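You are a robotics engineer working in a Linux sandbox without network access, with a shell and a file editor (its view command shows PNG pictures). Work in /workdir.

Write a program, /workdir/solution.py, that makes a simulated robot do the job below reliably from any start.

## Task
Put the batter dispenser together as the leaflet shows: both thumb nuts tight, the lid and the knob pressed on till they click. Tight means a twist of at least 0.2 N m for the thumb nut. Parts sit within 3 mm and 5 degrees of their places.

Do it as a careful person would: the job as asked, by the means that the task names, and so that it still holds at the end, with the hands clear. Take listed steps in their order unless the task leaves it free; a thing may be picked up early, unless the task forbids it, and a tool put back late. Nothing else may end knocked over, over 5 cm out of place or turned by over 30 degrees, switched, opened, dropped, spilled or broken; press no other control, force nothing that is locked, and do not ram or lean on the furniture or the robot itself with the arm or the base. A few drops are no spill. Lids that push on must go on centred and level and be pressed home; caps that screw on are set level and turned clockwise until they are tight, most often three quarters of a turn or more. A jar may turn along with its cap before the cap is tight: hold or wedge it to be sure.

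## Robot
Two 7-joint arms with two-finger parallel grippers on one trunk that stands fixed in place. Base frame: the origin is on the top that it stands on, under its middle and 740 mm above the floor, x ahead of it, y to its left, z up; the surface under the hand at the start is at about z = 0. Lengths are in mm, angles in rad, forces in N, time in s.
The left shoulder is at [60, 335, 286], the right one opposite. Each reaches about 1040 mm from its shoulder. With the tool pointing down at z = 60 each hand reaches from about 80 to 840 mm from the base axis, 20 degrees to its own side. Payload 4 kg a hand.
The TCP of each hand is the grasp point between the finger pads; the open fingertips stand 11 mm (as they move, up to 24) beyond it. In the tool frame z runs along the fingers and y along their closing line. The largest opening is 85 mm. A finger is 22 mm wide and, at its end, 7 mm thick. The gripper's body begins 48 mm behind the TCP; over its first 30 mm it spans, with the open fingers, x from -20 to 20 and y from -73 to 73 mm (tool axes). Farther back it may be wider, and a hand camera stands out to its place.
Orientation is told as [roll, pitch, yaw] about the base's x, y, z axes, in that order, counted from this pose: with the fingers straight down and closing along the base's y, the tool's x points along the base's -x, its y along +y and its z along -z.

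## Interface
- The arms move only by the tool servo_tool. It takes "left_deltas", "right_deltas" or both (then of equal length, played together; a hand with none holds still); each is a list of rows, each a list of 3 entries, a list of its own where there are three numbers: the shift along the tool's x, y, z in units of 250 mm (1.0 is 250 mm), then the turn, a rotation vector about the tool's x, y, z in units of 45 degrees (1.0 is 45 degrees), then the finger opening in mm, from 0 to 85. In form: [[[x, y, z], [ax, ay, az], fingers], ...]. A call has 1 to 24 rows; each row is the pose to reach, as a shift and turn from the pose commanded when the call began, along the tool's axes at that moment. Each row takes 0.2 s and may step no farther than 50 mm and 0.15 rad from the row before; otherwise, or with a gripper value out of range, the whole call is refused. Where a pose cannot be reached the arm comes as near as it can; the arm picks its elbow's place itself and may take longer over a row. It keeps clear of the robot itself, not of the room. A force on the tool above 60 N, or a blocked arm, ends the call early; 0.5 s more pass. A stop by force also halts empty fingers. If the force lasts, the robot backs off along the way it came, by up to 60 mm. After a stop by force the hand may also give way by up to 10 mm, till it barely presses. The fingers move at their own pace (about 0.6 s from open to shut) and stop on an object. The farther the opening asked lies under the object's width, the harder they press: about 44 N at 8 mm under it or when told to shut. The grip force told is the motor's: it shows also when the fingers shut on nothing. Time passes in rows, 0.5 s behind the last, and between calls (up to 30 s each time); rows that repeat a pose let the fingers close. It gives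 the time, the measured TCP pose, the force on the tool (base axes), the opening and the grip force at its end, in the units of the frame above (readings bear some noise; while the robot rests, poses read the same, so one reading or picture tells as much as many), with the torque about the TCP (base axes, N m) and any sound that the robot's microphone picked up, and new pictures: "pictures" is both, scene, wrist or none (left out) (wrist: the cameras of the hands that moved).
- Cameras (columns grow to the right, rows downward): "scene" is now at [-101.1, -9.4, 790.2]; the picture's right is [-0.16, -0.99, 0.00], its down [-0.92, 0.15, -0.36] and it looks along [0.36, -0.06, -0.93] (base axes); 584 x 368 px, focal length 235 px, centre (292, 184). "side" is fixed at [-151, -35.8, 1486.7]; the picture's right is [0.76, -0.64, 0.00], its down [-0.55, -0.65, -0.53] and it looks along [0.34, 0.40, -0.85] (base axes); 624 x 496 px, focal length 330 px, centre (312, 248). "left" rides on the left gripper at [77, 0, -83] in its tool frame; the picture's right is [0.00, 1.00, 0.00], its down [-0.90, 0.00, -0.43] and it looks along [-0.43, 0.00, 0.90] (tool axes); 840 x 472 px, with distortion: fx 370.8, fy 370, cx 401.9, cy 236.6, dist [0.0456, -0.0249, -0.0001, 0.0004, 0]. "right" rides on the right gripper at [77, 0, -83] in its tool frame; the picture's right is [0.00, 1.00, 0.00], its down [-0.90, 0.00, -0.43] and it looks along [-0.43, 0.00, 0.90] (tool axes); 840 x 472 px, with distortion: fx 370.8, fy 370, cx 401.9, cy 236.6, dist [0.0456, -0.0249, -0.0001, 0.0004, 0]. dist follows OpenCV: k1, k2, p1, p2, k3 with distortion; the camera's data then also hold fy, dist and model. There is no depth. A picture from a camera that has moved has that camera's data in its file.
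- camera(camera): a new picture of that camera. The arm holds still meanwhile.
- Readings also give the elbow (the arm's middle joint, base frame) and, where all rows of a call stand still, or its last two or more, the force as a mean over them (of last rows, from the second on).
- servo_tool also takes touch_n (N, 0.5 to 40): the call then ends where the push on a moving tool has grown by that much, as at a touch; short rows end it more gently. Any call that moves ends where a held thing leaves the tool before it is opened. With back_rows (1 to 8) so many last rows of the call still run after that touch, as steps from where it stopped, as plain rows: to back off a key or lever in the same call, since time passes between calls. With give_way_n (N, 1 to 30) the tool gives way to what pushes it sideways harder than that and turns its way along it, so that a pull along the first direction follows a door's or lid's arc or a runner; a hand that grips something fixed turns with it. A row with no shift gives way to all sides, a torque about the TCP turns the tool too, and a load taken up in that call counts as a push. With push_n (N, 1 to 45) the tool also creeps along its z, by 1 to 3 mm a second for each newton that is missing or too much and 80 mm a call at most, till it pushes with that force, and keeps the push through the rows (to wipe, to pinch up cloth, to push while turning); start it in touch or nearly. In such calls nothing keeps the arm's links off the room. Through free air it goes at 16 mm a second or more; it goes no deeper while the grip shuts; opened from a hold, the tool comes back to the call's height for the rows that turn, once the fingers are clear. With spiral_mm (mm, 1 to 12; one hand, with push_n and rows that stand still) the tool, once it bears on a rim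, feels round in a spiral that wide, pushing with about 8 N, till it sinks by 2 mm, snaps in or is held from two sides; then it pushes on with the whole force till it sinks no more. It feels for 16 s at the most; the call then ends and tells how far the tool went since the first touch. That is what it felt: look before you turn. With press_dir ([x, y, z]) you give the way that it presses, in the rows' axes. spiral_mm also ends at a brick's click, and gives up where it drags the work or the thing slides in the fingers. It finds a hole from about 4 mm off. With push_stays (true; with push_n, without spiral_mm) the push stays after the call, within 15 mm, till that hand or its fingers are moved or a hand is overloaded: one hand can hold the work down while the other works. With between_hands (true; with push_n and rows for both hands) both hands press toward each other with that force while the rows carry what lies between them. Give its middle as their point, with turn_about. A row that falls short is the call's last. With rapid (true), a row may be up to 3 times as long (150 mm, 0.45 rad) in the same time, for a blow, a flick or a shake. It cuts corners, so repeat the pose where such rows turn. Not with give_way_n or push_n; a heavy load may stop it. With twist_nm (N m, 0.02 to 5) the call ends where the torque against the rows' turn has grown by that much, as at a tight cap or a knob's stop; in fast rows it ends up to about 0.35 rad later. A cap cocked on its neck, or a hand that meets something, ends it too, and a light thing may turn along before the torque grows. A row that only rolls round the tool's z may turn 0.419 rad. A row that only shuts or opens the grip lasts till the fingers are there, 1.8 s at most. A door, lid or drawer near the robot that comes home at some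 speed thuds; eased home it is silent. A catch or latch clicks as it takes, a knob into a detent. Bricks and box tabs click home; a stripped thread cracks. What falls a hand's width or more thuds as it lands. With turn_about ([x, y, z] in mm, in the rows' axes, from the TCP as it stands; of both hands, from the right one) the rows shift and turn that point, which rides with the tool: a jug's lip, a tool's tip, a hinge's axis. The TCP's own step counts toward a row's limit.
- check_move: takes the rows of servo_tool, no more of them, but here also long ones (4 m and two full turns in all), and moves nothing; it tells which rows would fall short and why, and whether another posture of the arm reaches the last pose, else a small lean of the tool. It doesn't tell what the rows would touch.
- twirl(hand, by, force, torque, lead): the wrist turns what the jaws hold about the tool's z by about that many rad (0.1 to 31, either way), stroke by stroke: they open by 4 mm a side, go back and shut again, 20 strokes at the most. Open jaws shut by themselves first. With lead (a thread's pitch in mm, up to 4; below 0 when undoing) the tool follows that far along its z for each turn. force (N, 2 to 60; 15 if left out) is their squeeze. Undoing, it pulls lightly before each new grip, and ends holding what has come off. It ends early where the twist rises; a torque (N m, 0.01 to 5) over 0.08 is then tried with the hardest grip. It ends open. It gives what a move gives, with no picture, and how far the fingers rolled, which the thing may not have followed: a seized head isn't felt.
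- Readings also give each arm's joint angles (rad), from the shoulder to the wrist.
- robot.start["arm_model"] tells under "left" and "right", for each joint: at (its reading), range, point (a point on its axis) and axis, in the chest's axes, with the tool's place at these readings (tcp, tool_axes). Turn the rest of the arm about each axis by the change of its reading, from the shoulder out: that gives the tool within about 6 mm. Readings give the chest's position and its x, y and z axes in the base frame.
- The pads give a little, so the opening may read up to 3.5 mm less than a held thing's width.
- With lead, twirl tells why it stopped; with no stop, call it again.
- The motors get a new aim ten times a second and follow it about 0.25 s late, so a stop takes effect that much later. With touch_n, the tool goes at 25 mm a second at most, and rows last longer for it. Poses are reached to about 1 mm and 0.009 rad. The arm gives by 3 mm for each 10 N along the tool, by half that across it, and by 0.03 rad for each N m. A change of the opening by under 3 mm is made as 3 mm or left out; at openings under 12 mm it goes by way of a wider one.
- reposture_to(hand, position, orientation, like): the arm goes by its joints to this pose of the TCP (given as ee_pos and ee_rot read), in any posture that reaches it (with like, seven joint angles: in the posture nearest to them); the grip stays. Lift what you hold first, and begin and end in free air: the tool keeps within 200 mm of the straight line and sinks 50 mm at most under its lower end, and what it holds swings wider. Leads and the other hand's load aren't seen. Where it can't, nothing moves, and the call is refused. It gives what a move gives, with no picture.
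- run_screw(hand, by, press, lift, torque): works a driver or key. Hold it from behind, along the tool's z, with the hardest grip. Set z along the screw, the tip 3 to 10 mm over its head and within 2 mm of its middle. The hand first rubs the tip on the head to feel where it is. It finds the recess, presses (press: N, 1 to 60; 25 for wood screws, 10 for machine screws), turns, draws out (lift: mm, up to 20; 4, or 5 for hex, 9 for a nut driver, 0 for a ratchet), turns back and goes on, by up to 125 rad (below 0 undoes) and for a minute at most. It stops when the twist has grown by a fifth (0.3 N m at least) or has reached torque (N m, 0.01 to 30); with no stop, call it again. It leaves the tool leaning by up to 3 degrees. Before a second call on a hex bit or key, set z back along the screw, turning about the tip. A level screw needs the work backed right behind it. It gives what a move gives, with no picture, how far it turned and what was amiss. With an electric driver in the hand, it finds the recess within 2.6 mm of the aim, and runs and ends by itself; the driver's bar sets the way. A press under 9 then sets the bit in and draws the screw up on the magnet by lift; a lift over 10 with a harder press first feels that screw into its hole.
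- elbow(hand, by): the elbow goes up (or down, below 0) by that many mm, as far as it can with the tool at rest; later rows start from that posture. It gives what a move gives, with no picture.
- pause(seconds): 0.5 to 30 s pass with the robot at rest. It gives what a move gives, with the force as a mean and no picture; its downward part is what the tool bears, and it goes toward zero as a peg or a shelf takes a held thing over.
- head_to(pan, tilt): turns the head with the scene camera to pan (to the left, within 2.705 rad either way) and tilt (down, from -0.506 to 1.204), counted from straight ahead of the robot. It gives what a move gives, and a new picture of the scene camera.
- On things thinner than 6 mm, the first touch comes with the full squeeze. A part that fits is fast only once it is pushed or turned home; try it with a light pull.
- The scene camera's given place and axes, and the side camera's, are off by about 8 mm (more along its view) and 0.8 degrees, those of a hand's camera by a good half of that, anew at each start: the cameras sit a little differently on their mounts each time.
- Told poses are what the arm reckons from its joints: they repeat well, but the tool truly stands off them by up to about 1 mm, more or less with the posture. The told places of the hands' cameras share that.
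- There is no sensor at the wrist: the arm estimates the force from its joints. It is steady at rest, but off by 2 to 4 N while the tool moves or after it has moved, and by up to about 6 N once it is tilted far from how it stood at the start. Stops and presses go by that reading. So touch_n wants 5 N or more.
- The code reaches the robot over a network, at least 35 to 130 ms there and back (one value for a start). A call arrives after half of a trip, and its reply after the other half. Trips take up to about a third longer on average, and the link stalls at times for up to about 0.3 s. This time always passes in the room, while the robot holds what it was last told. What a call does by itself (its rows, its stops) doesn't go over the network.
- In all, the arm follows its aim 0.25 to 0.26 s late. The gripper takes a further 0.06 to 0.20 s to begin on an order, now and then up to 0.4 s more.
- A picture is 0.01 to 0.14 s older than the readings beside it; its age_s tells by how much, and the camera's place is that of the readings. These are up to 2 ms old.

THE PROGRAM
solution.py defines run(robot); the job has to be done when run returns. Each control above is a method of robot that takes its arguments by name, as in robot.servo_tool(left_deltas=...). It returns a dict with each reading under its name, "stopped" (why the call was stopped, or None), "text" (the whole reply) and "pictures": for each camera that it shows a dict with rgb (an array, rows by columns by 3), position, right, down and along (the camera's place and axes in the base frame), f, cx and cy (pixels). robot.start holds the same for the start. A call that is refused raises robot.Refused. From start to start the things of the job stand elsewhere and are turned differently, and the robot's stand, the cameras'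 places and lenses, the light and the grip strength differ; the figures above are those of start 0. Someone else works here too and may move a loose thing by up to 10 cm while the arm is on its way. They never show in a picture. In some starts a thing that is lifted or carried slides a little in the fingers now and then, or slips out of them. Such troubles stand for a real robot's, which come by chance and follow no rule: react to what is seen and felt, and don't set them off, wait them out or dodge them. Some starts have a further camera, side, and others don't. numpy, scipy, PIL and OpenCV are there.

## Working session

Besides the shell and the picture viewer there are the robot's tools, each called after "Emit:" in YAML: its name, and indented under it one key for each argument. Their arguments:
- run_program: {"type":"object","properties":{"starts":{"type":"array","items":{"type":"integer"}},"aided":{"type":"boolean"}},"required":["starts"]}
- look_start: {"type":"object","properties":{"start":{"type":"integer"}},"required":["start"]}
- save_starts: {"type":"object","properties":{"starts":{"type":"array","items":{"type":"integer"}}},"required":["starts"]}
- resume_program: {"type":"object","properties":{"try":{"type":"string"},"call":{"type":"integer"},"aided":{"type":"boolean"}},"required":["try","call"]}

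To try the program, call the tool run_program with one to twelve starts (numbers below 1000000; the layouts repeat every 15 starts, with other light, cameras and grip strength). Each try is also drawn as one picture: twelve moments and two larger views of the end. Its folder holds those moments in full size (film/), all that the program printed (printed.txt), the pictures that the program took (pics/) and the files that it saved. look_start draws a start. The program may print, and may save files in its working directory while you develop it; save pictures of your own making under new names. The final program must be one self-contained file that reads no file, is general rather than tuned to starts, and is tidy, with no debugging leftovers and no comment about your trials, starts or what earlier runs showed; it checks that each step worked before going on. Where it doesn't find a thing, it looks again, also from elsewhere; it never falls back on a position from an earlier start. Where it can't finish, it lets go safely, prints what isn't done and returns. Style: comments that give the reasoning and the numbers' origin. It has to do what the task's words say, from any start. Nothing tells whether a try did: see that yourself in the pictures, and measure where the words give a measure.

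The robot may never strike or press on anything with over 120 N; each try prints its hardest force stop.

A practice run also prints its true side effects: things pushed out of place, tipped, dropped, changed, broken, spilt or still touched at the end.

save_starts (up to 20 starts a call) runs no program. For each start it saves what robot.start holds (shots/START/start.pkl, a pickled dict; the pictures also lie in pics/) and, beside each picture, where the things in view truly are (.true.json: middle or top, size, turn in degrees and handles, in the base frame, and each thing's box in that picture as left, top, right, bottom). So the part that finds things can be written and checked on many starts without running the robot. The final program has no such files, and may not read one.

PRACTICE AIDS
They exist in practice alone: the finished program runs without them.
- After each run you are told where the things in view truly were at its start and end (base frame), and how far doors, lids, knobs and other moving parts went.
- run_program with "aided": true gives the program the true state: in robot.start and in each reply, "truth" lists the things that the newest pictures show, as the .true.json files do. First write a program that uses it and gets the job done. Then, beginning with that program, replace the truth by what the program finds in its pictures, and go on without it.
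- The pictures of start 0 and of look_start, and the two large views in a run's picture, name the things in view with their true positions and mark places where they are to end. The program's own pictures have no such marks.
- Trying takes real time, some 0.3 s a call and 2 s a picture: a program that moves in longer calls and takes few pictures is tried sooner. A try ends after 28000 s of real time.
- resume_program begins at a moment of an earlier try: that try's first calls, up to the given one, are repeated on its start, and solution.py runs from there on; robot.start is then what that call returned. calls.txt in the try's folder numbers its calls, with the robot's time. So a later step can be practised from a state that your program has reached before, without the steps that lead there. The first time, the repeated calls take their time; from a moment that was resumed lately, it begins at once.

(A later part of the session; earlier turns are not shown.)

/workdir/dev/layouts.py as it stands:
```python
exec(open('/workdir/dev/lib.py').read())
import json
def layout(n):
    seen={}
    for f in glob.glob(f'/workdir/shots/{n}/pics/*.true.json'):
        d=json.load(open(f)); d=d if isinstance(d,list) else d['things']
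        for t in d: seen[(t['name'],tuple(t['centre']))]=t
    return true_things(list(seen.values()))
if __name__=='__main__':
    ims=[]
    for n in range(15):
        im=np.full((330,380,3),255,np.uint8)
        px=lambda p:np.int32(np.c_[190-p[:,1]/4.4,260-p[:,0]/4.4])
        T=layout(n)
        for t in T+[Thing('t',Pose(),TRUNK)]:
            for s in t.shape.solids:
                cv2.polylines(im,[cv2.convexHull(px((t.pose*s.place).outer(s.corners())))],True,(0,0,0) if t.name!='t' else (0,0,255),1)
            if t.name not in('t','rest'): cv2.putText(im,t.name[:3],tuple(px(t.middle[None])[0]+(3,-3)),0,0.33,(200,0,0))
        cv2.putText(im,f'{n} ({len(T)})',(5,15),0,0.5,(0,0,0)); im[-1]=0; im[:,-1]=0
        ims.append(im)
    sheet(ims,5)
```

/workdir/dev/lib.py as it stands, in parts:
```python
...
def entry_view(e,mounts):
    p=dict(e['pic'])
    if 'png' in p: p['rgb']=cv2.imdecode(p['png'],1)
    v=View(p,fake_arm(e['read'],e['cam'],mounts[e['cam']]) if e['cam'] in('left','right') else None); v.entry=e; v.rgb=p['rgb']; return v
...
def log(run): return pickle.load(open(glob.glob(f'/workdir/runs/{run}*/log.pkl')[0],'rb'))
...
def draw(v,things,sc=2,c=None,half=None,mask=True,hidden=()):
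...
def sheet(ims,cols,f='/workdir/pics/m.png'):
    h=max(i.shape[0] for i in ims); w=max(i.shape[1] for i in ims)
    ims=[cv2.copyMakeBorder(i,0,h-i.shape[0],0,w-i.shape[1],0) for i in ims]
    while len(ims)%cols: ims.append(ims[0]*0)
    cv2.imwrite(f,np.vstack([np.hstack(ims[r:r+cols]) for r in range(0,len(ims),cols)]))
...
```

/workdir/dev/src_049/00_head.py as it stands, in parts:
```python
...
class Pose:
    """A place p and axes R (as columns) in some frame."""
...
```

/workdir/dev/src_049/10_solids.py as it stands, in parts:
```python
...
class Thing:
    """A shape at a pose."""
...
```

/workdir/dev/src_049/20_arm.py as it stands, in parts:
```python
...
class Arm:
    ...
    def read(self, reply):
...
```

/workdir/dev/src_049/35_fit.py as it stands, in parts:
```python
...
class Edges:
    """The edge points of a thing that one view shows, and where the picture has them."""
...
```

```bash
cd /workdir; cat src/10_solids.py src/30_view.py; cat dev/rec.py dev/main.py; python /tmp/h.py
```

```text
# ---------------------------------------------------------------- shapes

def box_distance(*excess):
    """Signed distance from a box, given how far a point lies beyond each pair of faces."""
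    outside = np.sqrt(sum(np.maximum(e, 0) ** 2 for e in excess))
    return outside + np.minimum(np.maximum.reduce(excess), 0)


def grid_of(*axes):
    """All combinations of the values, one to a row."""
    return np.stack(np.meshgrid(*axes, indexing="ij"), -1).reshape(-1, len(axes))


def line_samples(a, b, spacing):
    """Points along a line, each with the line's direction."""
    count = max(1, int(np.linalg.norm(b - a) / spacing))
    shares = (np.arange(count)[:, None] + 0.5) / count
    return np.hstack([a + shares * (b - a), np.tile(unit(b - a), (count, 1))])


def circle_samples(radius, z, spacing):
    angle = np.linspace(0, 2 * np.pi, max(12, int(2 * np.pi * radius / spacing)), endpoint=False)
    c, s, zero = np.cos(angle), np.sin(angle), np.zeros_like(angle)
    return np.c_[radius * c, radius * s, z + zero, -s, c, zero]


class Round:
    """A cylinder or cone along z. radius and bore are one number or a (bottom, top) pair."""

    def __init__(self, radius, z0, z1, bore=0.0, place=Pose()):
        self.radius, self.bore = np.broadcast_to(radius, 2), np.broadcast_to(bore, 2)
        self.z, self.place = (z0, z1), place

    def distance(self, points):
        x, y, z = np.moveaxis(points, -1, 0)
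        rho = np.hypot(x, y)
        radial = rho - np.interp(z, self.z, self.radius)
        if self.bore.any():
            radial = np.maximum(radial, np.interp(z, self.z, self.bore) - rho)
        return box_distance(radial, np.maximum(self.z[0] - z, z - self.z[1]))

    def edges(self, eye, spacing):
        found = [circle_samples(r, z, spacing)
                 for radii in (self.radius, self.bore) for r, z in zip(radii, self.z) if r > 0]
        # The outline of the mantle lies where the line of sight grazes it.
        slope = (self.radius[1] - self.radius[0]) / (self.z[1] - self.z[0])
        graze = (self.radius[0] + slope * (eye[2] - self.z[0])) / (np.hypot(*eye[:2]) + 1e-6)
        for side in (-1, 1) if abs(graze) < 1 else ():
            out = level(heading(eye) + side * np.arccos(graze))
            ends = [out * r + UP * z for r, z in zip(self.radius, self.z)]
            found.append(line_samples(*ends, spacing))
        return found

    def corners(self):
        return np.vstack([circle_samples(r, z, 8)[:, :3] for r, z in zip(self.radius, self.z)])

    def skin(self, spacing):
        heights = np.linspace(*self.z, int((self.z[1] - self.z[0]) / spacing) + 2)
        return np.vstack([circle_samples(np.interp(z, self.z, self.radius), z, spacing)[:, :3]
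                          for z in heights])


class Box:
    """A box about the z axis; with a wall it is a frame, open above and below."""

    def __init__(self, length, width, z0, z1, wall=0.0, place=Pose()):
        self.half, self.middle = np.array([length, width, z1 - z0]) / 2, UP * (z0 + z1) / 2
        self.wall, self.place = wall, place

    def distance(self, points):
        x, y, z = np.moveaxis(np.abs(points - self.middle) - self.half, -1, 0)
        if self.wall:
            return np.maximum(box_distance(x, y, z), -np.maximum(x, y) - self.wall)
        return box_distance(x, y, z)

    def edges(self, eye, spacing):
        top, foot = np.split(self.corners(), 2)
        loops = [top, foot]
        if self.wall:
            loops.append(top - np.sign(top) * (self.wall, self.wall, 0))
        found = [line_samples(loop[i - 1], loop[i], spacing) for loop in loops for i in range(4)]
        return found + [line_samples(a, b, spacing) for a, b in zip(foot, top)]

    def corners(self):
        signs = [(x, y, z) for z in (1, -1) for x, y in ((1, 1), (-1, 1), (-1, -1), (1, -1))]
        return self.middle + signs * self.half

    def skin(self, spacing):
        signs = grid_of(*[np.linspace(-1, 1, int(2 * half / spacing) + 2) for half in self.half])
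        return self.middle + signs[np.abs(signs).max(1) == 1] * self.half


class Shape:
    """The solids that make up one thing, and holes (radius, place) of which the rim counts."""

    def __init__(self, *solids, holes=()):
        self.solids, self.holes = solids, holes
        self.corners = np.vstack([solid.place.outer(solid.corners()) for solid in solids])
        self.middle = (self.corners.min(0) + self.corners.max(0)) / 2
        self.radius = np.linalg.norm(self.corners - self.middle, axis=1).max()

    def distance(self, points):
        return np.minimum.reduce([s.distance(s.place.inner(points)) for s in self.solids])

    @lru_cache(maxsize=64)
    def skin(self, spacing):
        """Points all over the outside, at most spacing apart."""
        return np.vstack([solid.place.outer(solid.skin(spacing)) for solid in self.solids])

    def edges(self, eye, spacing):
        """Points on the edges seen from eye, hidden or not, and the edges' directions."""
        found = [(s.place, np.vstack(s.edges(s.place.inner(eye), spacing))) for s in self.solids]
        found += [(place, circle_samples(radius, 0, spacing)) for radius, place in self.holes]
        return (np.vstack([place.outer(rows[:, :3]) for place, rows in found]),
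                np.vstack([rows[:, 3:] @ place.R.T for place, rows in found]))


def joined(things):
    """The things as one shape, in the frame of the first."""
    solids = []
    for thing in things:
        for solid in map(copy, thing.shape.solids):
            solid.place = things[0].pose.inverse() * thing.pose * solid.place
            solids.append(solid)
    return Shape(*solids)


class Thing:
    """A shape at a pose."""

    def __init__(self, name, pose=None, shape=None):
        self.name, self.pose, self.shape = name, pose, shape or SHAPES[name]
        self.loose = not shape and name != "leaflet"  # small, and not yet built in

    @property
    def middle(self):
        return self.pose.outer(self.shape.middle)

    @property
    def top(self):
        return self.pose.outer(self.shape.corners)[:, 2].max()

    def distance(self, points):
        return self.shape.distance(self.pose.inner(points))

    def placed(self, pose):
        """A like thing at another pose."""
        twin = copy(self)
        twin.pose = pose
        return twin

    @property
    def bottom(self):
        return self.pose.outer(self.shape.corners)[:, 2].min()

    def nudge(self, step):
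        """Shift by the first three numbers and turn about the middle by the last three."""
        self.pose = self.pose.turned(step[3:], self.middle).shifted(step[:3])


# ---------------------------------------------------------------- pictures

# The hand camera's place and its right, down and along axes in the tool's frame, as told.
CAMERA = Pose((77, 0, -83), np.array([[0, 1, 0], [-0.9031, 0, -0.4294], [-0.4294, 0, 0.9031]]).T)


def ramp(value, low, high):
    """0 at low, 1 at high, in either order."""
    return np.clip((value - low) / (high - low), 0, 1)


def colour_layers(rgb):
    """For each colour class, how well each pixel fits it (0 to 1).

    Colours count against the table's, which is the bluest large area in a picture. That takes
    out the camera's cast and exposure, and a shadow on the table still reads as table.
    """
    red, green, blue = np.moveaxis(np.log(cv2.GaussianBlur(rgb, (0, 0), 0.9) + 6), -1, 0)
    cool, sky, light = green - red, blue - green, (red + green + blue) / 3
    blueness = (cool + sky)[(cool - sky < 0.25) & (light > 4.0)]
    mode = np.percentile(blueness, 97)
    for _ in range(5):
        mode = np.median(blueness[np.abs(blueness - mode) < 0.07])
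    table = (np.abs(cool + sky - mode) < 0.05) & (cool - sky < 0.25) & (light > 4.0)
    cool, sky, light = (layer - np.median(layer[table]) for layer in (cool, sky, light))
    plain = ramp(cool, -0.45, -0.33) * ramp(cool, 0.25, 0.15) * ramp(sky, -0.4, -0.28)
    table = ramp(cool + sky, -0.17, -0.08) * ramp(cool, 0.25, 0.15) * ramp(light, -1.1, -0.8)
    return {
        "table": table,
        "teal": ramp(cool - sky, 0.15, 0.3) * ramp(cool, 0.05, 0.2),
        "red": ramp(cool - sky, -0.25, -0.5) * ramp(cool, -0.4, -0.6),
        "wood": ramp(sky, -0.25, -0.4) * ramp(cool - sky, -0.4, -0.25),
        "black": plain * (1 - table) * ramp(light, -0.15, -0.45),
        "white": plain * (1 - table) * ramp(light, -0.45, -0.1),
        "grey": plain * (1 - table),
    }


def in_sight(eye, points, things):
    """Which points these things don't hide from the eye."""
    shown, rays, steps = np.ones(len(points), bool), unit(eye - points), np.linspace(1, 8, 60)
    for thing in things:
        miss = np.linalg.norm(np.cross(thing.middle - points, rays), axis=1)
        test = np.flatnonzero(shown & (miss < thing.shape.radius))
        if len(test):
            # Walk along each line of sight; longer steps need a wider berth, or thin walls
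            # would be stepped over.
            walk = points[test, None] + rays[test, None] * np.cumsum(steps)[:, None]
            inside = thing.distance(walk) < np.maximum(steps / 2 - 1.5, -0.05)
            shown[test[inside.any(1)]] = False
    return shown


class View:
    """A picture, freed of lens distortion, with the pose of its camera."""

    def __init__(self, picture, arm=None):
        axes = np.array([picture["right"], picture["down"], picture["along"]]).T
        self.told = Pose(picture["position"], Rotation.from_matrix(axes).as_matrix())
        self.lens = np.array([[picture["f"], 0, picture["cx"]],
                              [0, picture.get("fy", picture["f"]), picture["cy"]], [0, 0, 1]])
        self.size = picture["rgb"].shape[1::-1]
        source = cv2.initUndistortRectifyMap(
            self.lens, np.array(picture.get("dist", np.zeros(5)), float), None, self.lens,
            self.size, cv2.CV_32FC1)
        rgb = cv2.remap(picture["rgb"], *source, cv2.INTER_CUBIC,
                        borderMode=cv2.BORDER_REPLICATE).astype(np.float32)
        self.layers = {name: np.uint8(255 * layer) for name, layer in colour_layers(rgb).items()}
        self.twins = {}
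        # The root evens out the grain between dark and bright areas.
        self.tone = cv2.GaussianBlur(np.sqrt(rgb + 8), (0, 0), 0.7)
        self.grain = np.median(np.linalg.norm(np.diff(self.tone, axis=1), axis=2))
        free = cv2.remap(np.ones(self.size[::-1], np.uint8), *source, cv2.INTER_NEAREST)
        self.arm, self.mount = arm, arm.mount if arm else np.zeros(6)
        if arm:
            # The told place of a hand camera is steadiest when taken from the TCP's reading.
            self.tool = Pose(arm.tool.p, self.told.R @ CAMERA.R.T)
            self.told = self.tool * CAMERA
            self.blank_shape(free, finger_shape(round(arm.gap)), self.tool)
        # Till the mount is known, the fingers may show 20 pixels from where they are expected.
        margin = 4 if self.mount.any() or not arm else 20
        self.free = cv2.erode(free, None, iterations=margin).astype(np.float32)
        self.free[:4] = self.free[-4:] = self.free[:, :4] = self.free[:, -4:] = 0
        self.unhidden = self.free.copy()
        self.blank_shape(self.unhidden, TRUNK, Pose())
        self.riders = [copy(arm.load)] if arm and arm.load else []
        for rider in self.riders:
            self.blank_shape(self.unhidden, rider.shape, rider.pose)

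    def blank(self, mask, corners):
        """Clear the mask where the hull of these corners stands in the picture."""
        # Lines between the corners stand in for those that lie behind the camera.
        points = np.vstack([np.linspace(corners, np.roll(corners, by, 0), 12).reshape(-1, 3)
                            for by in (1, len(corners) // 2)])
        pixels = self.project(points[self.camera.inner(points)[:, 2] > 10])
        if len(pixels) > 2:
            cv2.fillConvexPoly(mask, cv2.convexHull(pixels.astype(np.int32)), 0)

    def blank_shape(self, mask, shape, pose):
        for solid in shape.solids:
            self.blank(mask, (pose * solid.place).outer(solid.corners()))

    def layer(self, colour):
        return self.layers[colour] / np.float32(255)

    def coarser(self, factor):
        """The view with pixels that many times as wide, in two tones: blueness and brightness."""
        def shrunk(image):
            return cv2.GaussianBlur(image, (0, 0), 0.6 * factor)[::factor, ::factor].copy()

        if factor not in self.twins:
            twin = self.twins[factor] = copy(self)
            twin.twins, twin.lens = {}, self.lens / [[factor], [factor], [1]]
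            tone = np.dstack([20 * np.log(self.tone[..., 2] / self.tone[..., 0]), self.tone.mean(2)])
            twin.tone = shrunk(tone)
            twin.layers = {"table": shrunk(self.layers["table"])}
            twin.free = self.free[::factor, ::factor].copy()
            twin.grain = np.median(np.linalg.norm(np.diff(twin.tone, axis=1), axis=2))
        return self.twins[factor]

    @property
    def camera(self):
        return self.told * Pose(self.mount[:3], turn(self.mount[3:]))

    def project(self, points):
        seen = self.camera.inner(points) @ self.lens.T
        return seen[..., :2] / np.maximum(seen[..., 2:], 1.0)

    def sample(self, image, pixels):
        """The image's values at the pixels, zero outside it."""
        if not pixels.size:
            return np.zeros(pixels.shape[:-1] + image.shape[2:])
        rows = pixels.reshape(len(pixels), -1, 2).astype(np.float32)
        values = cv2.remap(image, rows, None, cv2.INTER_LINEAR).astype(np.float32)
        return values.reshape(pixels.shape[:-1] + image.shape[2:])

    def shows(self, points, things):
        """Which points the picture takes in, unhidden by these things."""
        shown = self.sample(self.free, self.project(points)) > 0.5
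        shown[shown] = in_sight(self.camera.p, points[shown], things)
        return shown


# ---- development recorder
import pickle, time, traceback, sys, base64
DIAG=open('diag.txt','w')
TRACE=open('trace.txt','w')
def diag(*a): print(*a,file=DIAG,flush=True)
TRUE_NAMES={'dispenser stand':'stand','drip tray':'tray','drip grid':'grid','bridge plate':'bridge','nozzle':'nozzle','seal ring':'ring','hopper':'hopper','strainer':'strainer','valve rod':'rod','spring':'spring','thumb nut':'nut','hopper lid':'lid','lift knob':'knob','leaflet':'leaflet','drying block':'block','wooden rest':'rest'}
class Recorder:
    def __init__(s, robot):
        s._r=robot; s.start=robot.start; s.Refused=robot.Refused; s.log=[]; s.n=0; s.last=dict(robot.start); s.truth=[]; s.tag=''
    def __getattr__(s,name):
        f=getattr(s._r,name)
        def call(**kw):
            try: d=f(**kw)
            except s.Refused as e: diag('   [%d] REFUSED'%s.n,name,str(e)[:150],np.round(kw.get('like',0),2)); raise
            s.n+=1
            if d.get('pictures'): s.truth=d.get('truth') or []
            s.last.update({k:v for k,v in d.items() if k not in('pictures','truth')})
            side='left' if 'left_deltas' in kw or kw.get('hand')=='left' else 'right'
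            print(s.n,name,side[0],s.tag,d['t'],*[d[side+k] for k in('_ee_pos','_ee_rot','_joint angles','_contact_force','_finger_gap')],file=TRACE,flush=True)
            for l in d['text'].split('\n'):
                if not l.startswith(('t:','stops so far','left_','right_','chest','head pan','left joints','right joints','truth')) and l.strip():
                    diag('   [%d] NOTE'%s.n,l.split('; the commanded')[0][:200],'| z',d[side+'_ee_pos'][2],'F',d[side+'_contact_force'],'M',d[side+'_moment'],'gap',d[side+'_finger_gap'])
            for cam,p in (d.get('pictures') or {}).items():
                q=dict(p); q['png']=cv2.imencode('.png',q.pop('rgb'))[1]
                job=s.__dict__.get('job')
                s.log.append(dict(n=s.n,cam=cam,pic=q,truth=d.get('truth'),tag=s.tag,state=job and state_of(job),read={k:v for k,v in s.last.items() if k not in('pictures','text','arm_model','truth')}))
            return d
        return call
    def save(s): pickle.dump(s.log,open('log.pkl','wb'))
def state_of(job):
    T=[t for t in job.things if t is not UNKNOWN]
    return dict(things=[(t.name,t.pose.p.tolist(),t.pose.R.tolist(),t.loose) for t in T],built=[T.index(t) for t in job.built if t in T],table=None if job.table is None else job.table.tolist(),
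        mounts={a.side:a.mount.tolist() for a in job.arms},tuned=[a.side for a in job.tuned],busy=job.busy and job.busy.side,load={a.side:T.index(a.load) for a in job.arms if a.load in T})
def restore(job,st):
    job.things=[]
    for n,p,R,l in st['things']:
        job.things.append(Thing(n,Pose(p,R))); job.things[-1].loose=l
    job.built=[job.things[i] for i in st['built']]; job.table=np.array(st['table'])
    for a in job.arms:
        a.mount[:]=st['mounts'][a.side]
        if a.side in st['tuned']: job.tuned.append(a)
        if a.side==st['busy']: job.busy=a
RESUME=None; SKIP=()
def versus(thing):
    T=[t for t in REC.truth if TRUE_NAMES.get(t['name'])==thing.name]
    if not T: return ''
    t=min(T,key=lambda t:np.linalg.norm(thing.middle-t['centre']))
    return 'err %s%s'%(np.round(thing.middle-t['centre'],1),' truetilt %s'%t['tilt'] if t['tilt'] else '')
_fit=fit
def fit(thing,views,others,spread,frame=None):
    before=thing.pose; m=thing.middle; s=_fit(thing,views,others,spread,frame); f=sys._getframe(1); caller=f.f_code.co_name
    if caller=='fit_either': fit.last=fit.last[-1:]+[s]
    elif caller not in('judge','identify','<lambda>'): report(caller,thing,views,'%.2f'%s,before,m,frame)
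    return s
fit.last=[]
def report(caller,thing,views,s,before,m,frame):
    axes=frame.R if frame else np.eye(3)
    diag('   [%d] %s %s x%d sup %s moved %s %s at %s %s %s'%(REC.n,caller,thing.name,len(views),s,np.round((thing.middle-m)@axes,1),np.round(np.degrees(rotvec_of(thing.pose.R@before.R.T))@axes,1),np.round(thing.pose.p,1),'tilt %.1f'%np.degrees(thing.pose.tilt) if thing.pose.tilt>.01 else '',versus(thing)))
_either=fit_either
def fit_either(thing,views,others,a,b,frame=None):
    before=thing.pose; m=thing.middle; s=_either(thing,views,others,a,b,frame)
    report(sys._getframe(1).f_code.co_name,thing,views,'%.2f/%.2f'%tuple(fit.last),before,m,frame); return s
_find=find
def find(t,*a,**k):
    o=_find(t,*a,**k); diag('   [%d] find'%REC.n,t.name,*['%.2f %s t%d |'%(s,np.round(x.middle),np.degrees(x.pose.tilt)) for s,x in o[:2]],a[5].name if len(a)>5 else ''); return o
def traced(cls,name,after=None):
    f=getattr(cls,name)
    def g(self,*a,**k):
        REC.tag=name
        try: o=f(self,*a,**k)
        except Trouble as e: diag('   [%d] %s raised %s: %s'%(REC.n,name,type(e).__name__,e)); raise
        if after: after(self,o,*a)
        return o
    setattr(cls,name,g)
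traced(Job,'take',lambda s,o,part,plan:diag('   [%d] took'%REC.n,part.name,plan.arm.side,'lean',round(np.degrees(np.pi-plan.hold.tilt)),'gap',plan.arm.gap))
traced(Job,'tune_camera',lambda s,o,arm:diag('   mount',arm.side,np.round(arm.mount[:3],2),np.round(arm.mount[3:]*1000,1)))
traced(Job,'take_stock',lambda s,o:[diag('   mount',a.side,np.round(a.mount[:3],2),np.round(a.mount[3:]*1000,1)) for a in s.arms])
traced(Job,'set_in',lambda s,o,step,arm:diag('   [%d] set in, over seat by'%REC.n,np.round(s.seat_of(step).inner(arm.load.pose.p),1)))
for n in('tighten','press','check_seated','hunt','recover'): traced(Job,n)
_do=Job.do
def do(self,step):
    diag('== step',STEPS.index(step),step.part,'call',REC.n,'t',round(REC.last['t']),'real',round(time.time()-T0))
    if not any(a.load for a in self.arms): pickle.dump((STEPS.index(step),state_of(self)),open('ck_%d.pkl'%REC.n,'wb'))
    return _do(self,step)
Job.do=do
def run(robot):
    global REC,T0
    REC=Recorder(robot); T0=time.time(); np.set_printoptions(suppress=True,precision=2,linewidth=200)
    job=REC.job=Job(REC); first=0
    try:
        if RESUME:
            first,st,REC.n=RESUME; restore(job,st)
        else:
            job.open_up(); job.take_stock()
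        for step in STEPS[first:]:
            if step.part not in SKIP: job.persevere(step)
        job.travel(job.busy,job.parking(job.busy))
        print('ALL DONE')
    except Exception as e:
        diag(traceback.format_exc()); print('FAILED after',len(job.built),repr(e))
    import resource; print('real',round(time.time()-T0),'cpu',round(time.process_time()),'MB',resource.getrusage(0).ru_maxrss//1024); REC.save()
_route=route
def route(arm,goal,things,lowest):
    try: return _route(arm,goal,things,lowest)
    except Trouble:
        diag('   [%d] NOROUTE'%REC.n,arm.side,np.round(arm.joints,2),'goal',np.round(goal.p),arm.posture(goal),'rooms',room(arm,arm.joints,things),room(arm,arm.posture(goal),things))
        pickle.dump(dict(state=state_of(REC.job),side=arm.side,joints=arm.joints,gap=arm.gap,goal=(goal.p,goal.R),lowest=lowest,carry=arm.load and (arm.carry.p,arm.carry.R)),open('noroute_%d.pkl'%REC.n,'wb')); raise
{'name': 'leaflet', 'centre': [442.0, 546.0, 133.0], 'size': [420.0, 193.0, 265.0], 'yaw': 44.0, 'tilt': 0, 'foot_top_z': [0.0, 265.0]}
047_start105 lay 0 est off [-6. -0.] -0.1 corner [238. 455. 264.] (144, 70, [87.0, 123.0, 158.0], [-0.01, 1.187]) maxq2 1.187
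047_start106 lay 1 est off [-1. -0.] 0.1 corner [196. 406. 264.] (85, 233, [65.0, 70.0, 125.0], [-0.042, 1.244]) maxq2 1.244
047_start107 lay 2 est off [-123.   -0.] -0.0 corner [169. 438. 264.] (104, 481, [56.0, 108.0, 96.0], [0.002, 1.243]) maxq2 1.253
047_start108 lay 3 est off [-3.  5.] -178.9 corner [153. 437. 264.] (101, 232, [52.0, 111.0, 74.0], [0.044, 1.203]) maxq2 1.215
047_start109 lay 4 est off [2. 1.] 0.3 corner [101. 408. 264.] (61, 98, [49.0, 67.0, 37.0], [-0.232, 1.005]) maxq2 1.005
047_start110 lay 5 est off [0. 0.] 0.3 corner [169. 437. 264.] (106, 196, [72.0, 99.0, 94.0], [-0.073, 1.105]) maxq2 1.194
048_start111 lay 6 est off [ 0. -1.] 0.4 corner [ 49. 434. 264.] (78, 1, [-8.0, 104.0, -22.0], [-0.021, 0.066]) maxq2 1.052
048_start112 lay 7 est off [-4.  3.] 0.5 corner [138. 452. 264.] (105, 110, [70.0, 102.0, 78.0], [-0.222, 1.051]) maxq2 1.178
048_start113 lay 8 est off [ 0. -0.] 0.4 corner [142. 479. 264.] (132, 95, [66.0, 138.0, 78.0], [-0.122, 1.084]) maxq2 1.147
048_start114 lay 9 est off [3. 1.] 0.3 corner [200. 451. 264.] (99, 502, [67.0, 84.0, 153.0], [-0.246, 1.29]) maxq2 1.29
048_start115 lay 10 est off [-90.  -1.] -0.0 corner [  92. -157.  264.] (79, 20, [78.0, 19.0, 3.0], [1.281, 0.321]) maxq2 0.661
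048_start116 lay 11 est off [7. 0.] -0.4 corner [208. 442. 264.] (131, 119, [114.0, 79.0, 125.0], [-0.209, 0.963]) maxq2 1.019
051_start118 lay 13 est off [-0.  1.] 0.4 corner [105. 398. 264.] (53, 598, [40.0, 64.0, 37.0], [-0.08, 1.15]) maxq2 1.15
      [(56, 23, [-13.0, 81.0, -19.0], [0.675, -0.255]), (56, 33, [1.0, 81.0, -22.0], [0.648, 0.276]), (57, 71, [-11.0, 79.0, -27.0], [0.819, 0.328]), (56, 90, [-6.0, 81.0, -21.0], [0.593, -0.25]), (56, 99, [5.0, 81.0, -21.0], [0.602, 0.279]), (57, 120, [26.0, 79.0, -14.0], [0.337, 0.335]), (56, 123, [10.0, 81.0, -20.0], [0.522, 0.243]), (56, 127, [13.0, 81.0, -19.0], [0.499, 0.318]), (56, 131, [22.0, 80.0, -16.0], [0.393, 0.335]), (56, 134, [23.0, 79.0, -15.0], [0.382, 0.332]), (57, 148, [31.0, 77.0, -9.0], [0.283, 0.443]), (56, 152, [26.0, 79.0, -9.0], [0.379, 0.578]), (56, 155, [26.0, 79.0, -9.0], [0.379, 0.583]), (57, 158, [27.0, 79.0, -8.0], [0.363, 0.592]), (57, 161, [31.0, 78.0, -10.0], [0.288, 0.433]), (56, 164, [16.0, 80.0, -18.0], [0.457, 0.284]), (57, 171, [44.0, 66.0, 27.0], [-0.033, 0.988]), (57, 174, [44.0, 66.0, 27.0], [-0.031, 0.991]), (57, 192, [23.0, 79.0, -16.0], [0.363, 0.286]), (57, 208, [27.0, 79.0, -13.0], [0.333, 0.387]), (57, 211, [28.0, 78.0, -11.0], [0.323, 0.429]), (57, 214, [28.0, 78.0, -11.0], [0.325, 0.429]), (57, 217, [28.0, 78.0, -10.0], [0.328, 0.475]), (56, 221, [19.0, 80.0, -16.0], [0.433, 0.36]), (57, 224, [30.0, 78.0, -3.0], [0.332, 0.724]), (57, 231, [34.0, 77.0, 8.0], [0.248, 0.916]), (57, 234, [34.0, 77.0, 8.0], [0.248, 0.915]), (56, 242, [22.0, 80.0, -12.0], [0.429, 0.534]), (56, 245, [23.0, 80.0, -12.0], [0.417, 0.539]), (56, 248, [22.0, 80.0, -12.0], [0.428, 0.548]), (56, 278, [22.0, 80.0, -13.0], [0.412, 0.482]), (56, 281, [3.0, 81.0, -22.0], [0.646, 0.342]), (56, 289, [11.0, 81.0, -19.0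], [0.529, 0.33]), (56, 292, [-1.0, 81.0, -22.0], [0.525, -0.251]), (57, 463, [25.0, 79.0, -13.0], [0.354, 0.391]), (56, 478, [-2.0, 81.0, -22.0], [0.628, 0.063]), (56, 481, [11.0, 80.0, -21.0], [0.461, 0.054]), (56, 484, [10.0, 81.0, -20.0], [0.518, 0.215]), (56, 487, [10.0, 81.0, -20.0], [0.52, 0.218]), (56, 490, [12.0, 81.0, -19.0], [0.506, 0.291]), (56, 493, [15.0, 80.0, -20.0], [0.424, 0.098]), (57, 497, [-6.0, 78.0, -29.0], [0.84, 0.543]), (57, 500, [-5.0, 78.0, -30.0], [0.85, 0.597]), (57, 503, [-5.0, 78.0, -30.0], [0.841, 0.6]), (56, 506, [-4.0, 80.0, -24.0], [0.716, 0.279]), (56, 509, [11.0, 81.0, -21.0], [0.478, 0.117]), (56, 512, [18.0, 80.0, -19.0], [0.394, 0.145]), (56, 515, [19.0, 80.0, -19.0], [0.391, 0.161]), (56, 518, [19.0, 80.0, -19.0], [0.391, 0.155]), (56, 521, [21.0, 79.0, -18.0], [0.384, 0.22]), (57, 524, [25.0, 78.0, -20.0], [0.29, 0.056]), (56, 527, [13.0, 80.0, -21.0], [0.443, 0.065]), (56, 530, [3.0, 81.0, -22.0], [0.635, 0.328]), (57, 534, [-3.0, 79.0, -28.0], [0.801, 0.569]), (57, 537, [-3.0, 79.0, -28.0], [0.801, 0.571]), (56, 540, [5.0, 81.0, -22.0], [0.529, 0.042]), (57, 543, [18.0, 79.0, -21.0], [0.368, 0.045]), (56, 546, [16.0, 80.0, -19.0], [0.433, 0.173]), (56, 549, [15.0, 80.0, -19.0], [0.44, 0.178]), (56, 552, [17.0, 80.0, -18.0], [0.431, 0.244]), (57, 555, [24.0, 79.0, -17.0], [0.344, 0.216]), (56, 558, [11.0, 81.0, -20.0], [0.508, 0.216]), (57, 561, [-12.0, 78.0, -29.0], [0.869, 0.422]), (57, 574, [29.0, 78.0, -7.0], [0.332, 0.576]), (56, 590, [18.0, 80.0, -18.0], [0.422, 0.236]), (57, 593, [43.0, 67.0, 26.0], [-0.009, 0.988]), (55, 596, [47.0, 60.0, 36.0], [-0.161, 1.038]), (53, 599, [40.0, 64.0, 37.0], [-0.08, 1.15]), (53, 602, [40.0, 64.0, 36.0], [-0.077, 1.147]), (57, 626, [27.0, 77.0, -18.0], [0.286, 0.138])]
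051_start130 lay 10 est off [-91.  -0.] 0.1 corner [  92. -157.  264.] (79, 19, [78.0, 18.0, 4.0], [1.269, 0.328]) maxq2 0.538
052_start118 lay 13 est off [-2. 27.] -0.4 corner [105. 398. 264.] (48, 470, [34.0, 65.0, 42.0], [-0.063, 1.314]) maxq2 1.321
      [(51, 466, [40.0, 61.0, 42.0], [-0.133, 1.194]), (49, 469, [34.0, 65.0, 41.0], [-0.059, 1.29]), (48, 472, [34.0, 65.0, 42.0], [-0.063, 1.311]), (49, 475, [35.0, 65.0, 41.0], [-0.063, 1.288])]
052_start130 lay 10 est off [-2.  2.] 0.9 corner [  92. -157.  264.] (68, 331, [63.0, 1.0, 51.0], [1.044, 0.955]) maxq2 0.955
052_start135 lay 0 est off [-6.  1.] -0.2 corner [238. 455. 264.] (143, 69, [87.0, 123.0, 158.0], [-0.01, 1.189]) maxq2 1.189
052_start136 lay 1 est off [-5.  3.] 1.1 corner [196. 406. 264.] (90, 224, [67.0, 77.0, 120.0], [0.007, 1.222]) maxq2 1.223
052_start138 lay 3 est off [-1.  2.] -0.1 corner [153. 437. 264.] (99, 251, [50.0, 109.0, 78.0], [0.024, 1.237]) maxq2 1.274
052_start141 lay 6 est off [-2. 10.] 0.8 corner [ 49. 434. 264.] (78, 16, [4.0, 104.0, -23.0], [-0.197, -0.257]) maxq2 1.129
052_start142 lay 7 est off [-2. -1.] 0.3 corner [139. 452. 264.] (103, 583, [55.0, 110.0, 80.0], [-0.134, 1.189]) maxq2 1.192
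052_start143 lay 8 est off [11.  6.] -178.4 corner [142. 479. 264.] (132, 101, [65.0, 138.0, 78.0], [-0.122, 1.094]) maxq2 1.145
052_start144 lay 9 est off [3. 1.] 0.4 corner [200. 451. 264.] (100, 472, [67.0, 84.0, 152.0], [-0.241, 1.288]) maxq2 1.292
```

```bash
cd /workdir; cat > /tmp/i.py <<'E'
exec(open('/workdir/dev/lib.py').read())
ims=[]
for run in sys.argv[1:]:
    L=log(run)
    st=[e['state'] for e in L if e['state'] and e['state']['built']][0]
    n,p,R,_=[x for x in st['things'] if x[0]=='leaflet'][0]; est=Thing('leaflet',Pose(p,R))
    mounts={k:np.array(v) for k,v in st['mounts'].items()}
    V=[entry_view(e,mounts) for e in L if e['cam']!='scene' and e['state'] and not e['state']['tuned'] and e['tag'] in('take_stock','')]
    S=sorted([(Edges(v,est,[]).share,i) for i,v in enumerate(V)],reverse=True)
    print(run,len(V),np.round(S,2).tolist())
    for s,i in S[:3]: ims.append(draw(V[i],[est],sc=0.75))
sheet(ims,3)
E
python /tmp/i.py 052_start118 047_start107 048_start115 047_start108
```

```text
052_start118 15 [[0.8, 2.0], [0.75, 0.0], [0.51, 1.0], [0.5, 10.0], [0.49, 6.0], [0.43, 12.0], [0.42, 9.0], [0.38, 4.0], [0.27, 11.0], [0.0, 14.0], [0.0, 13.0], [0.0, 8.0], [0.0, 7.0], [0.0, 5.0], [0.0, 3.0]]
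047_start107 15 [[0.74, 2.0], [0.62, 11.0], [0.61, 5.0], [0.52, 0.0], [0.42, 9.0], [0.4, 12.0], [0.4, 7.0], [0.4, 1.0], [0.34, 10.0], [0.06, 14.0], [0.03, 13.0], [0.0, 8.0], [0.0, 6.0], [0.0, 4.0], [0.0, 3.0]]
048_start115 12 [[0.74, 9.0], [0.66, 3.0], [0.65, 0.0], [0.58, 1.0], [0.58, 8.0], [0.57, 10.0], [0.57, 11.0], [0.51, 2.0], [0.35, 4.0], [0.15, 5.0], [0.0, 7.0], [0.0, 6.0]]
047_start108 29 [[0.91, 2.0], [0.76, 22.0], [0.74, 16.0], [0.68, 1.0], [0.63, 21.0], [0.62, 0.0], [0.59, 20.0], [0.57, 3.0], [0.54, 5.0], [0.54, 24.0], [0.46, 25.0], [0.42, 15.0], [0.37, 10.0], [0.35, 11.0], [0.25, 9.0], [0.25, 14.0], [0.22, 8.0], [0.22, 27.0], [0.1, 28.0], [0.02, 4.0], [0.0, 26.0], [0.0, 23.0], [0.0, 19.0], [0.0, 18.0], [0.0, 17.0], [0.0, 13.0], [0.0, 12.0], [0.0, 7.0], [0.0, 6.0]]
```

View /workdir/pics/m.png

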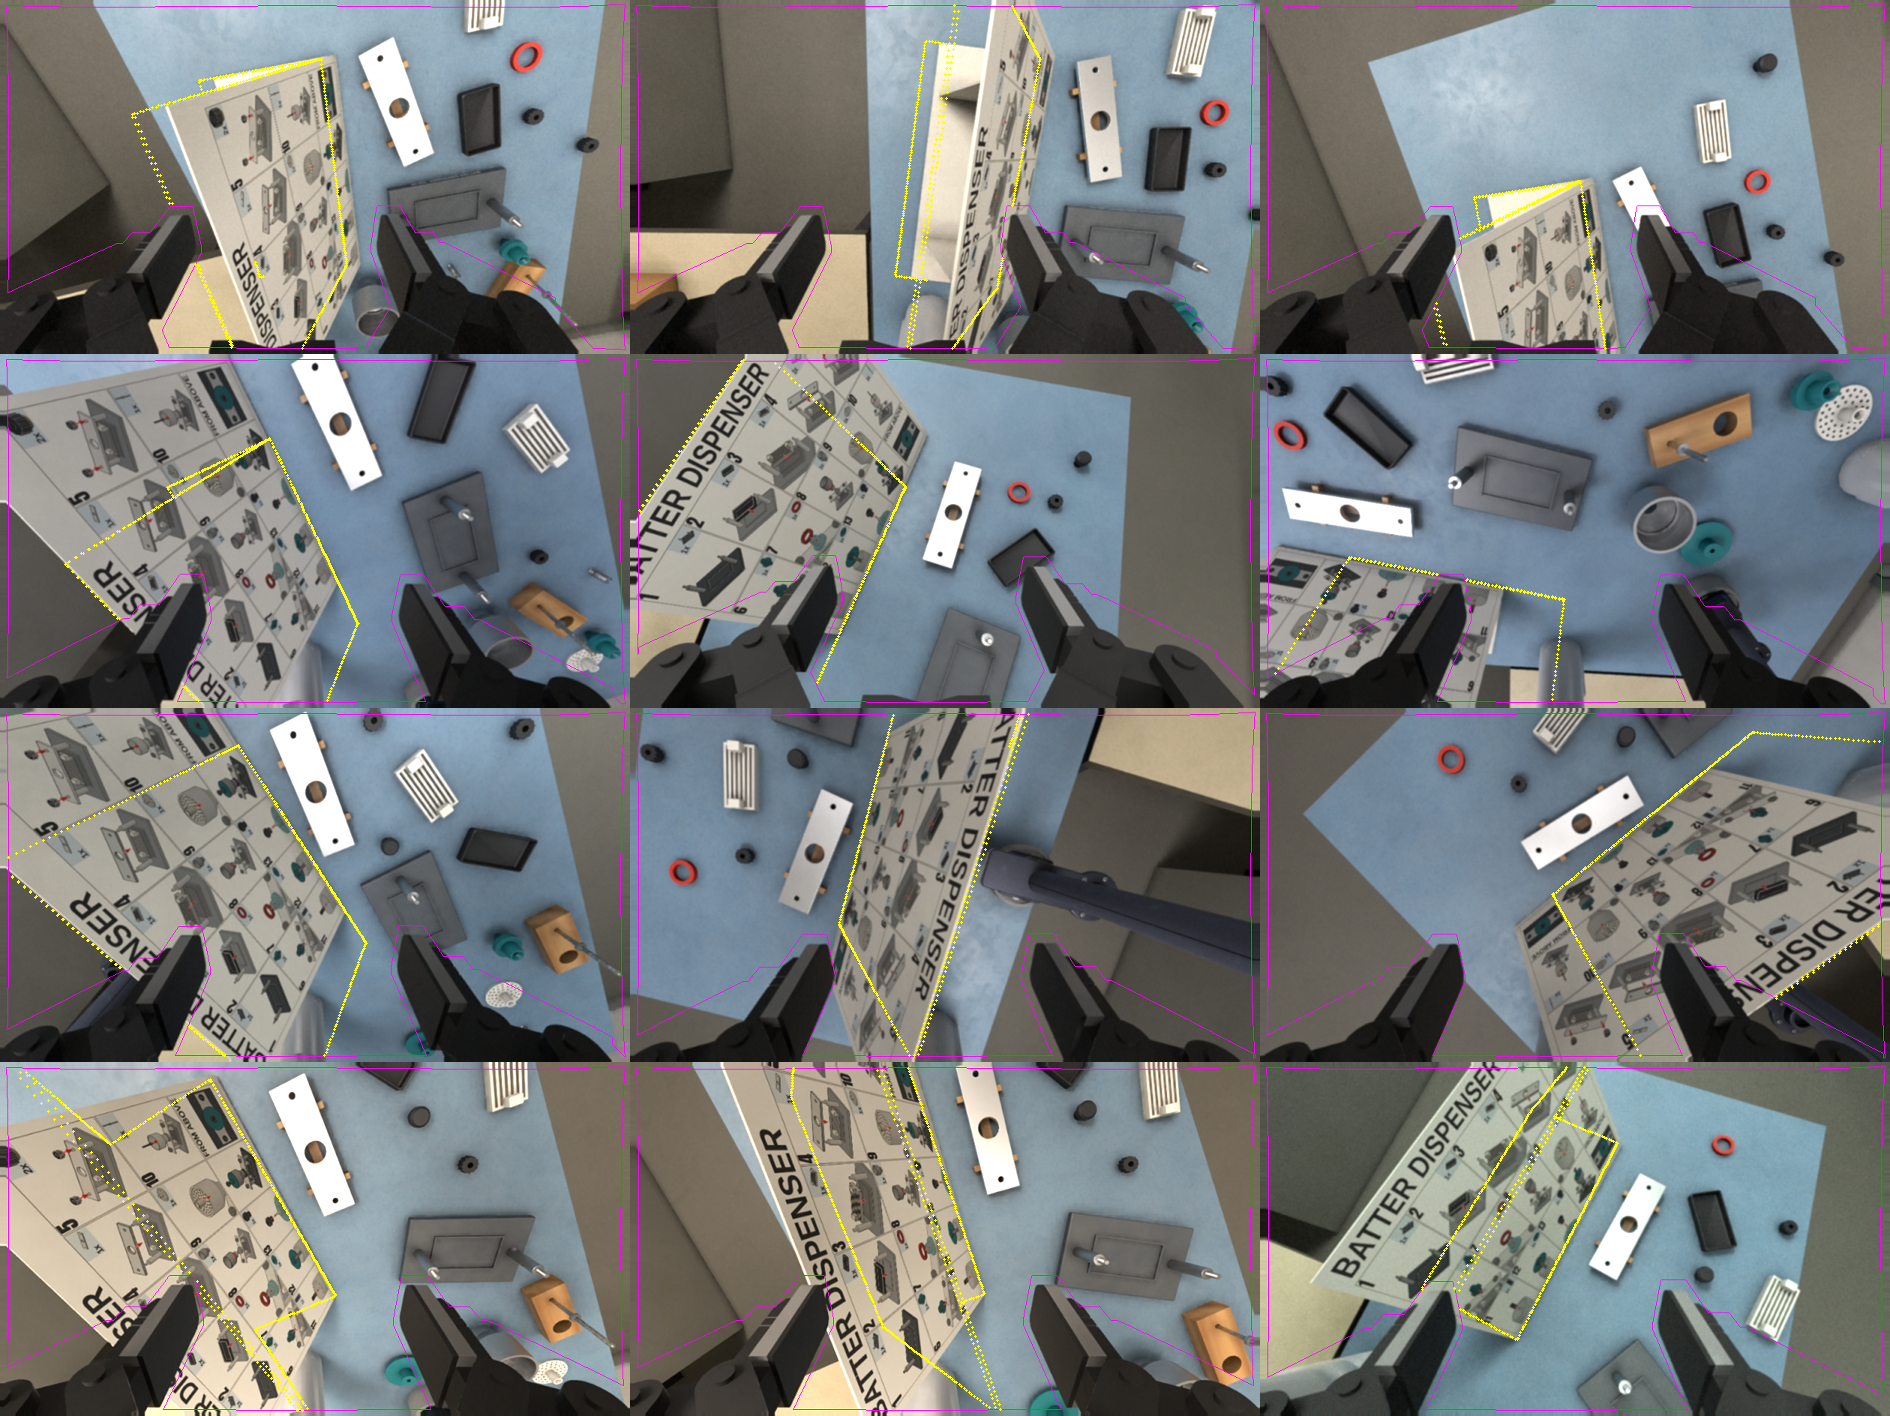

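```bash
cd /workdir; nproc; ls -d runs/*/log.pkl | wc -l; ls -d runs/0[3-5]*/log.pkl | tr '\n' ' '; cat dev/survey.py | head -50; cat dev/dry.sh dev/dry.py dev/replan.py
```

```text
2
75
runs/030_start3/log.pkl runs/030_start5/log.pkl runs/031_start12/log.pkl runs/031_start4/log.pkl runs/032_start101/log.pkl runs/032_start102/log.pkl runs/032_start103/log.pkl runs/032_start104/log.pkl runs/033_start102/log.pkl runs/035_start102/log.pkl runs/036_start3/log.pkl runs/037_start102/log.pkl runs/038_start3/log.pkl runs/039_start104/log.pkl runs/040_start104/log.pkl runs/041_start104/log.pkl runs/042_start13/log.pkl runs/042_start2/log.pkl runs/042_start7/log.pkl runs/042_start8/log.pkl runs/043_start104/log.pkl runs/044_start104/log.pkl runs/045_start104/log.pkl runs/046_start104/log.pkl runs/047_start105/log.pkl runs/047_start106/log.pkl runs/047_start107/log.pkl runs/047_start108/log.pkl runs/047_start109/log.pkl runs/047_start110/log.pkl runs/048_start111/log.pkl runs/048_start112/log.pkl runs/048_start113/log.pkl runs/048_start114/log.pkl runs/048_start115/log.pkl runs/048_start116/log.pkl runs/051_start118/log.pkl runs/051_start130/log.pkl runs/052_start118/log.pkl runs/052_start130/log.pkl runs/052_start135/log.pkl runs/052_start136/log.pkl runs/052_start138/log.pkl runs/052_start141/log.pkl runs/052_start142/log.pkl runs/052_start143/log.pkl runs/052_start144/log.pkl def run(robot):
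    r=Recorder(robot); np.set_printoptions(suppress=True,precision=2,linewidth=200)
    try:
        b=Bench(r)
        b.open_up(); t=time.time()
        V=b.survey(b.table); print(len(V),'views',[v.arm.side[0] for v in V].count('l'),'left; t',r.last['t'],'real',round(time.time()-t))
    except Exception: traceback.print_exc()
    r.save()
cd /workdir; (OMP_NUM_THREADS=1 python dev/dry.py 0 1 2 3 4 5 6 7 > /tmp/a.txt 2>&1 & OMP_NUM_THREADS=1 python dev/dry.py 8 9 10 11 12 13 14 > /tmp/b.txt 2>&1; wait); cat /tmp/a.txt /tmp/b.txt | cut -c1-330
exec(open('/workdir/dev/lib.py').read()); exec(open('/workdir/dev/kin.py').read())
src=open('/workdir/dev/layouts.py').read().split('\n',1)[1].split("if __name__")[0]; exec(src)
View=lambda *a:None
def full_layout(n):
    T=layout(n); N=[t.name for t in T]; g=lambda k:T[N.index(k)]
    if 'rest' not in N: T.append(Thing('rest',g('bridge').pose.raised(-14)))
    if 'block' not in N: T.append(Thing('block',g('rod').pose*at(-45)))
    if 'leaflet' not in N: T.append(Thing('leaflet',at(172,52,0,np.radians(89))))
    if 'spring' not in N: T.append(Thing('spring',g('block').pose*at(-30,-80)))
    return T
class Dry(Job):
    def confirm(s,*a): pass
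    def check_load(s,a,v): pass
    def sight_base(s,a,v): return s.named(a.base)[0].pose
    def tighten(s,a,b): s.let_go(b)
    def press(s,a): pass
    def carry_over(s,arm):
        p=arm.load.pose; super().carry_over(arm); s.note.append('%s%d/%d'%('^' if apart(p,arm.load.pose)>1 else '_',arm.load.bottom,apart(arm.load.pose,s.named('stand')[0].pose)))
    def take(s,part,plan):
        s.note.append('%s:%s%s'%(part.name[:3],plan.arm.side[0],round(np.degrees(np.pi-plan.hold.tilt)) or '')); s.robot.width=GRIPS[part.name].width
        return super().take(part,plan)
    def let_go(s,a): s.robot.width=0; super().let_go(a)
def fit(*a,**k): return 1
def calibrate(*a): pass
class K2(Kin):
    width=0
    def servo_tool(s,**kw):
        d=super().servo_tool(**kw); k='left' if 'left_deltas' in kw else 'right'
        if not s.d[k+'_finger_gap']>s.width: d[k+'_finger_gap']=s.d[k+'_finger_gap']=s.width
        d[k+'_grip_force']=s.d[k+'_grip_force']=40
        return d
for n in map(int,sys.argv[1:]):
    r=K2(n); b=Dry(r); b.note=[]; t=time.time()
    table_outline=lambda v:disc(np.array([380,0.]),600)
    b.open_up(); b.things=full_layout(n); b.busy=b.arms[0]
    for st in STEPS:
        try: b.do(st)
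        except Trouble as e:
            b.note.append('FAIL %s %s'%(st.part,e)); break
    print(n,' '.join(b.note),r.swings,round(r.path),'%.0fs'%(time.time()-t),flush=True)
exec(open('/workdir/dev/dry.py').read().split("for n in map")[0])
def job_at(run,n):
    L=[e for e in log(run) if e['n']<=n]; e=L[-1]; st=e['state']
    r=K2(0); r.start=dict(r.start); b=Dry(r); b.note=[]; b.things=[]
    for nm,p,R,l in st['things']: b.things.append(Thing(nm,Pose(p,R))); b.things[-1].loose=l
    b.built=[b.things[i] for i in st['built']]; b.table=np.array(st['table']); b.busy=b.arms[0]; b.tuned=b.arms
    return b,e
def top_view(things,c,half=260,tools=()):
    im=np.full((800,800,3),255,np.uint8); k=400/half
    f=lambda P:np.int32(np.c_[400-(P[:,1]-c[1])*k,400-(P[:,0]-c[0])*k])
    for t in sorted(things,key=lambda t:t.top):
        for s in t.shape.solids: cv2.polylines(im,[cv2.convexHull(f((t.pose*s.place).outer(s.corners())))],True,(0,0,0) if not t.loose else (200,0,0))
        cv2.putText(im,'%s %d'%(t.name,t.top),tuple(f(t.middle[None])[0].tolist()),0,.5,(0,0,255))
    for tool,gap in tools:
        for s in finger_shape(gap).solids+HAND_BODY.solids: cv2.polylines(im,[cv2.convexHull(f((tool*s.place).outer(s.corners())))],True,(0,160,0))
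    return im
```

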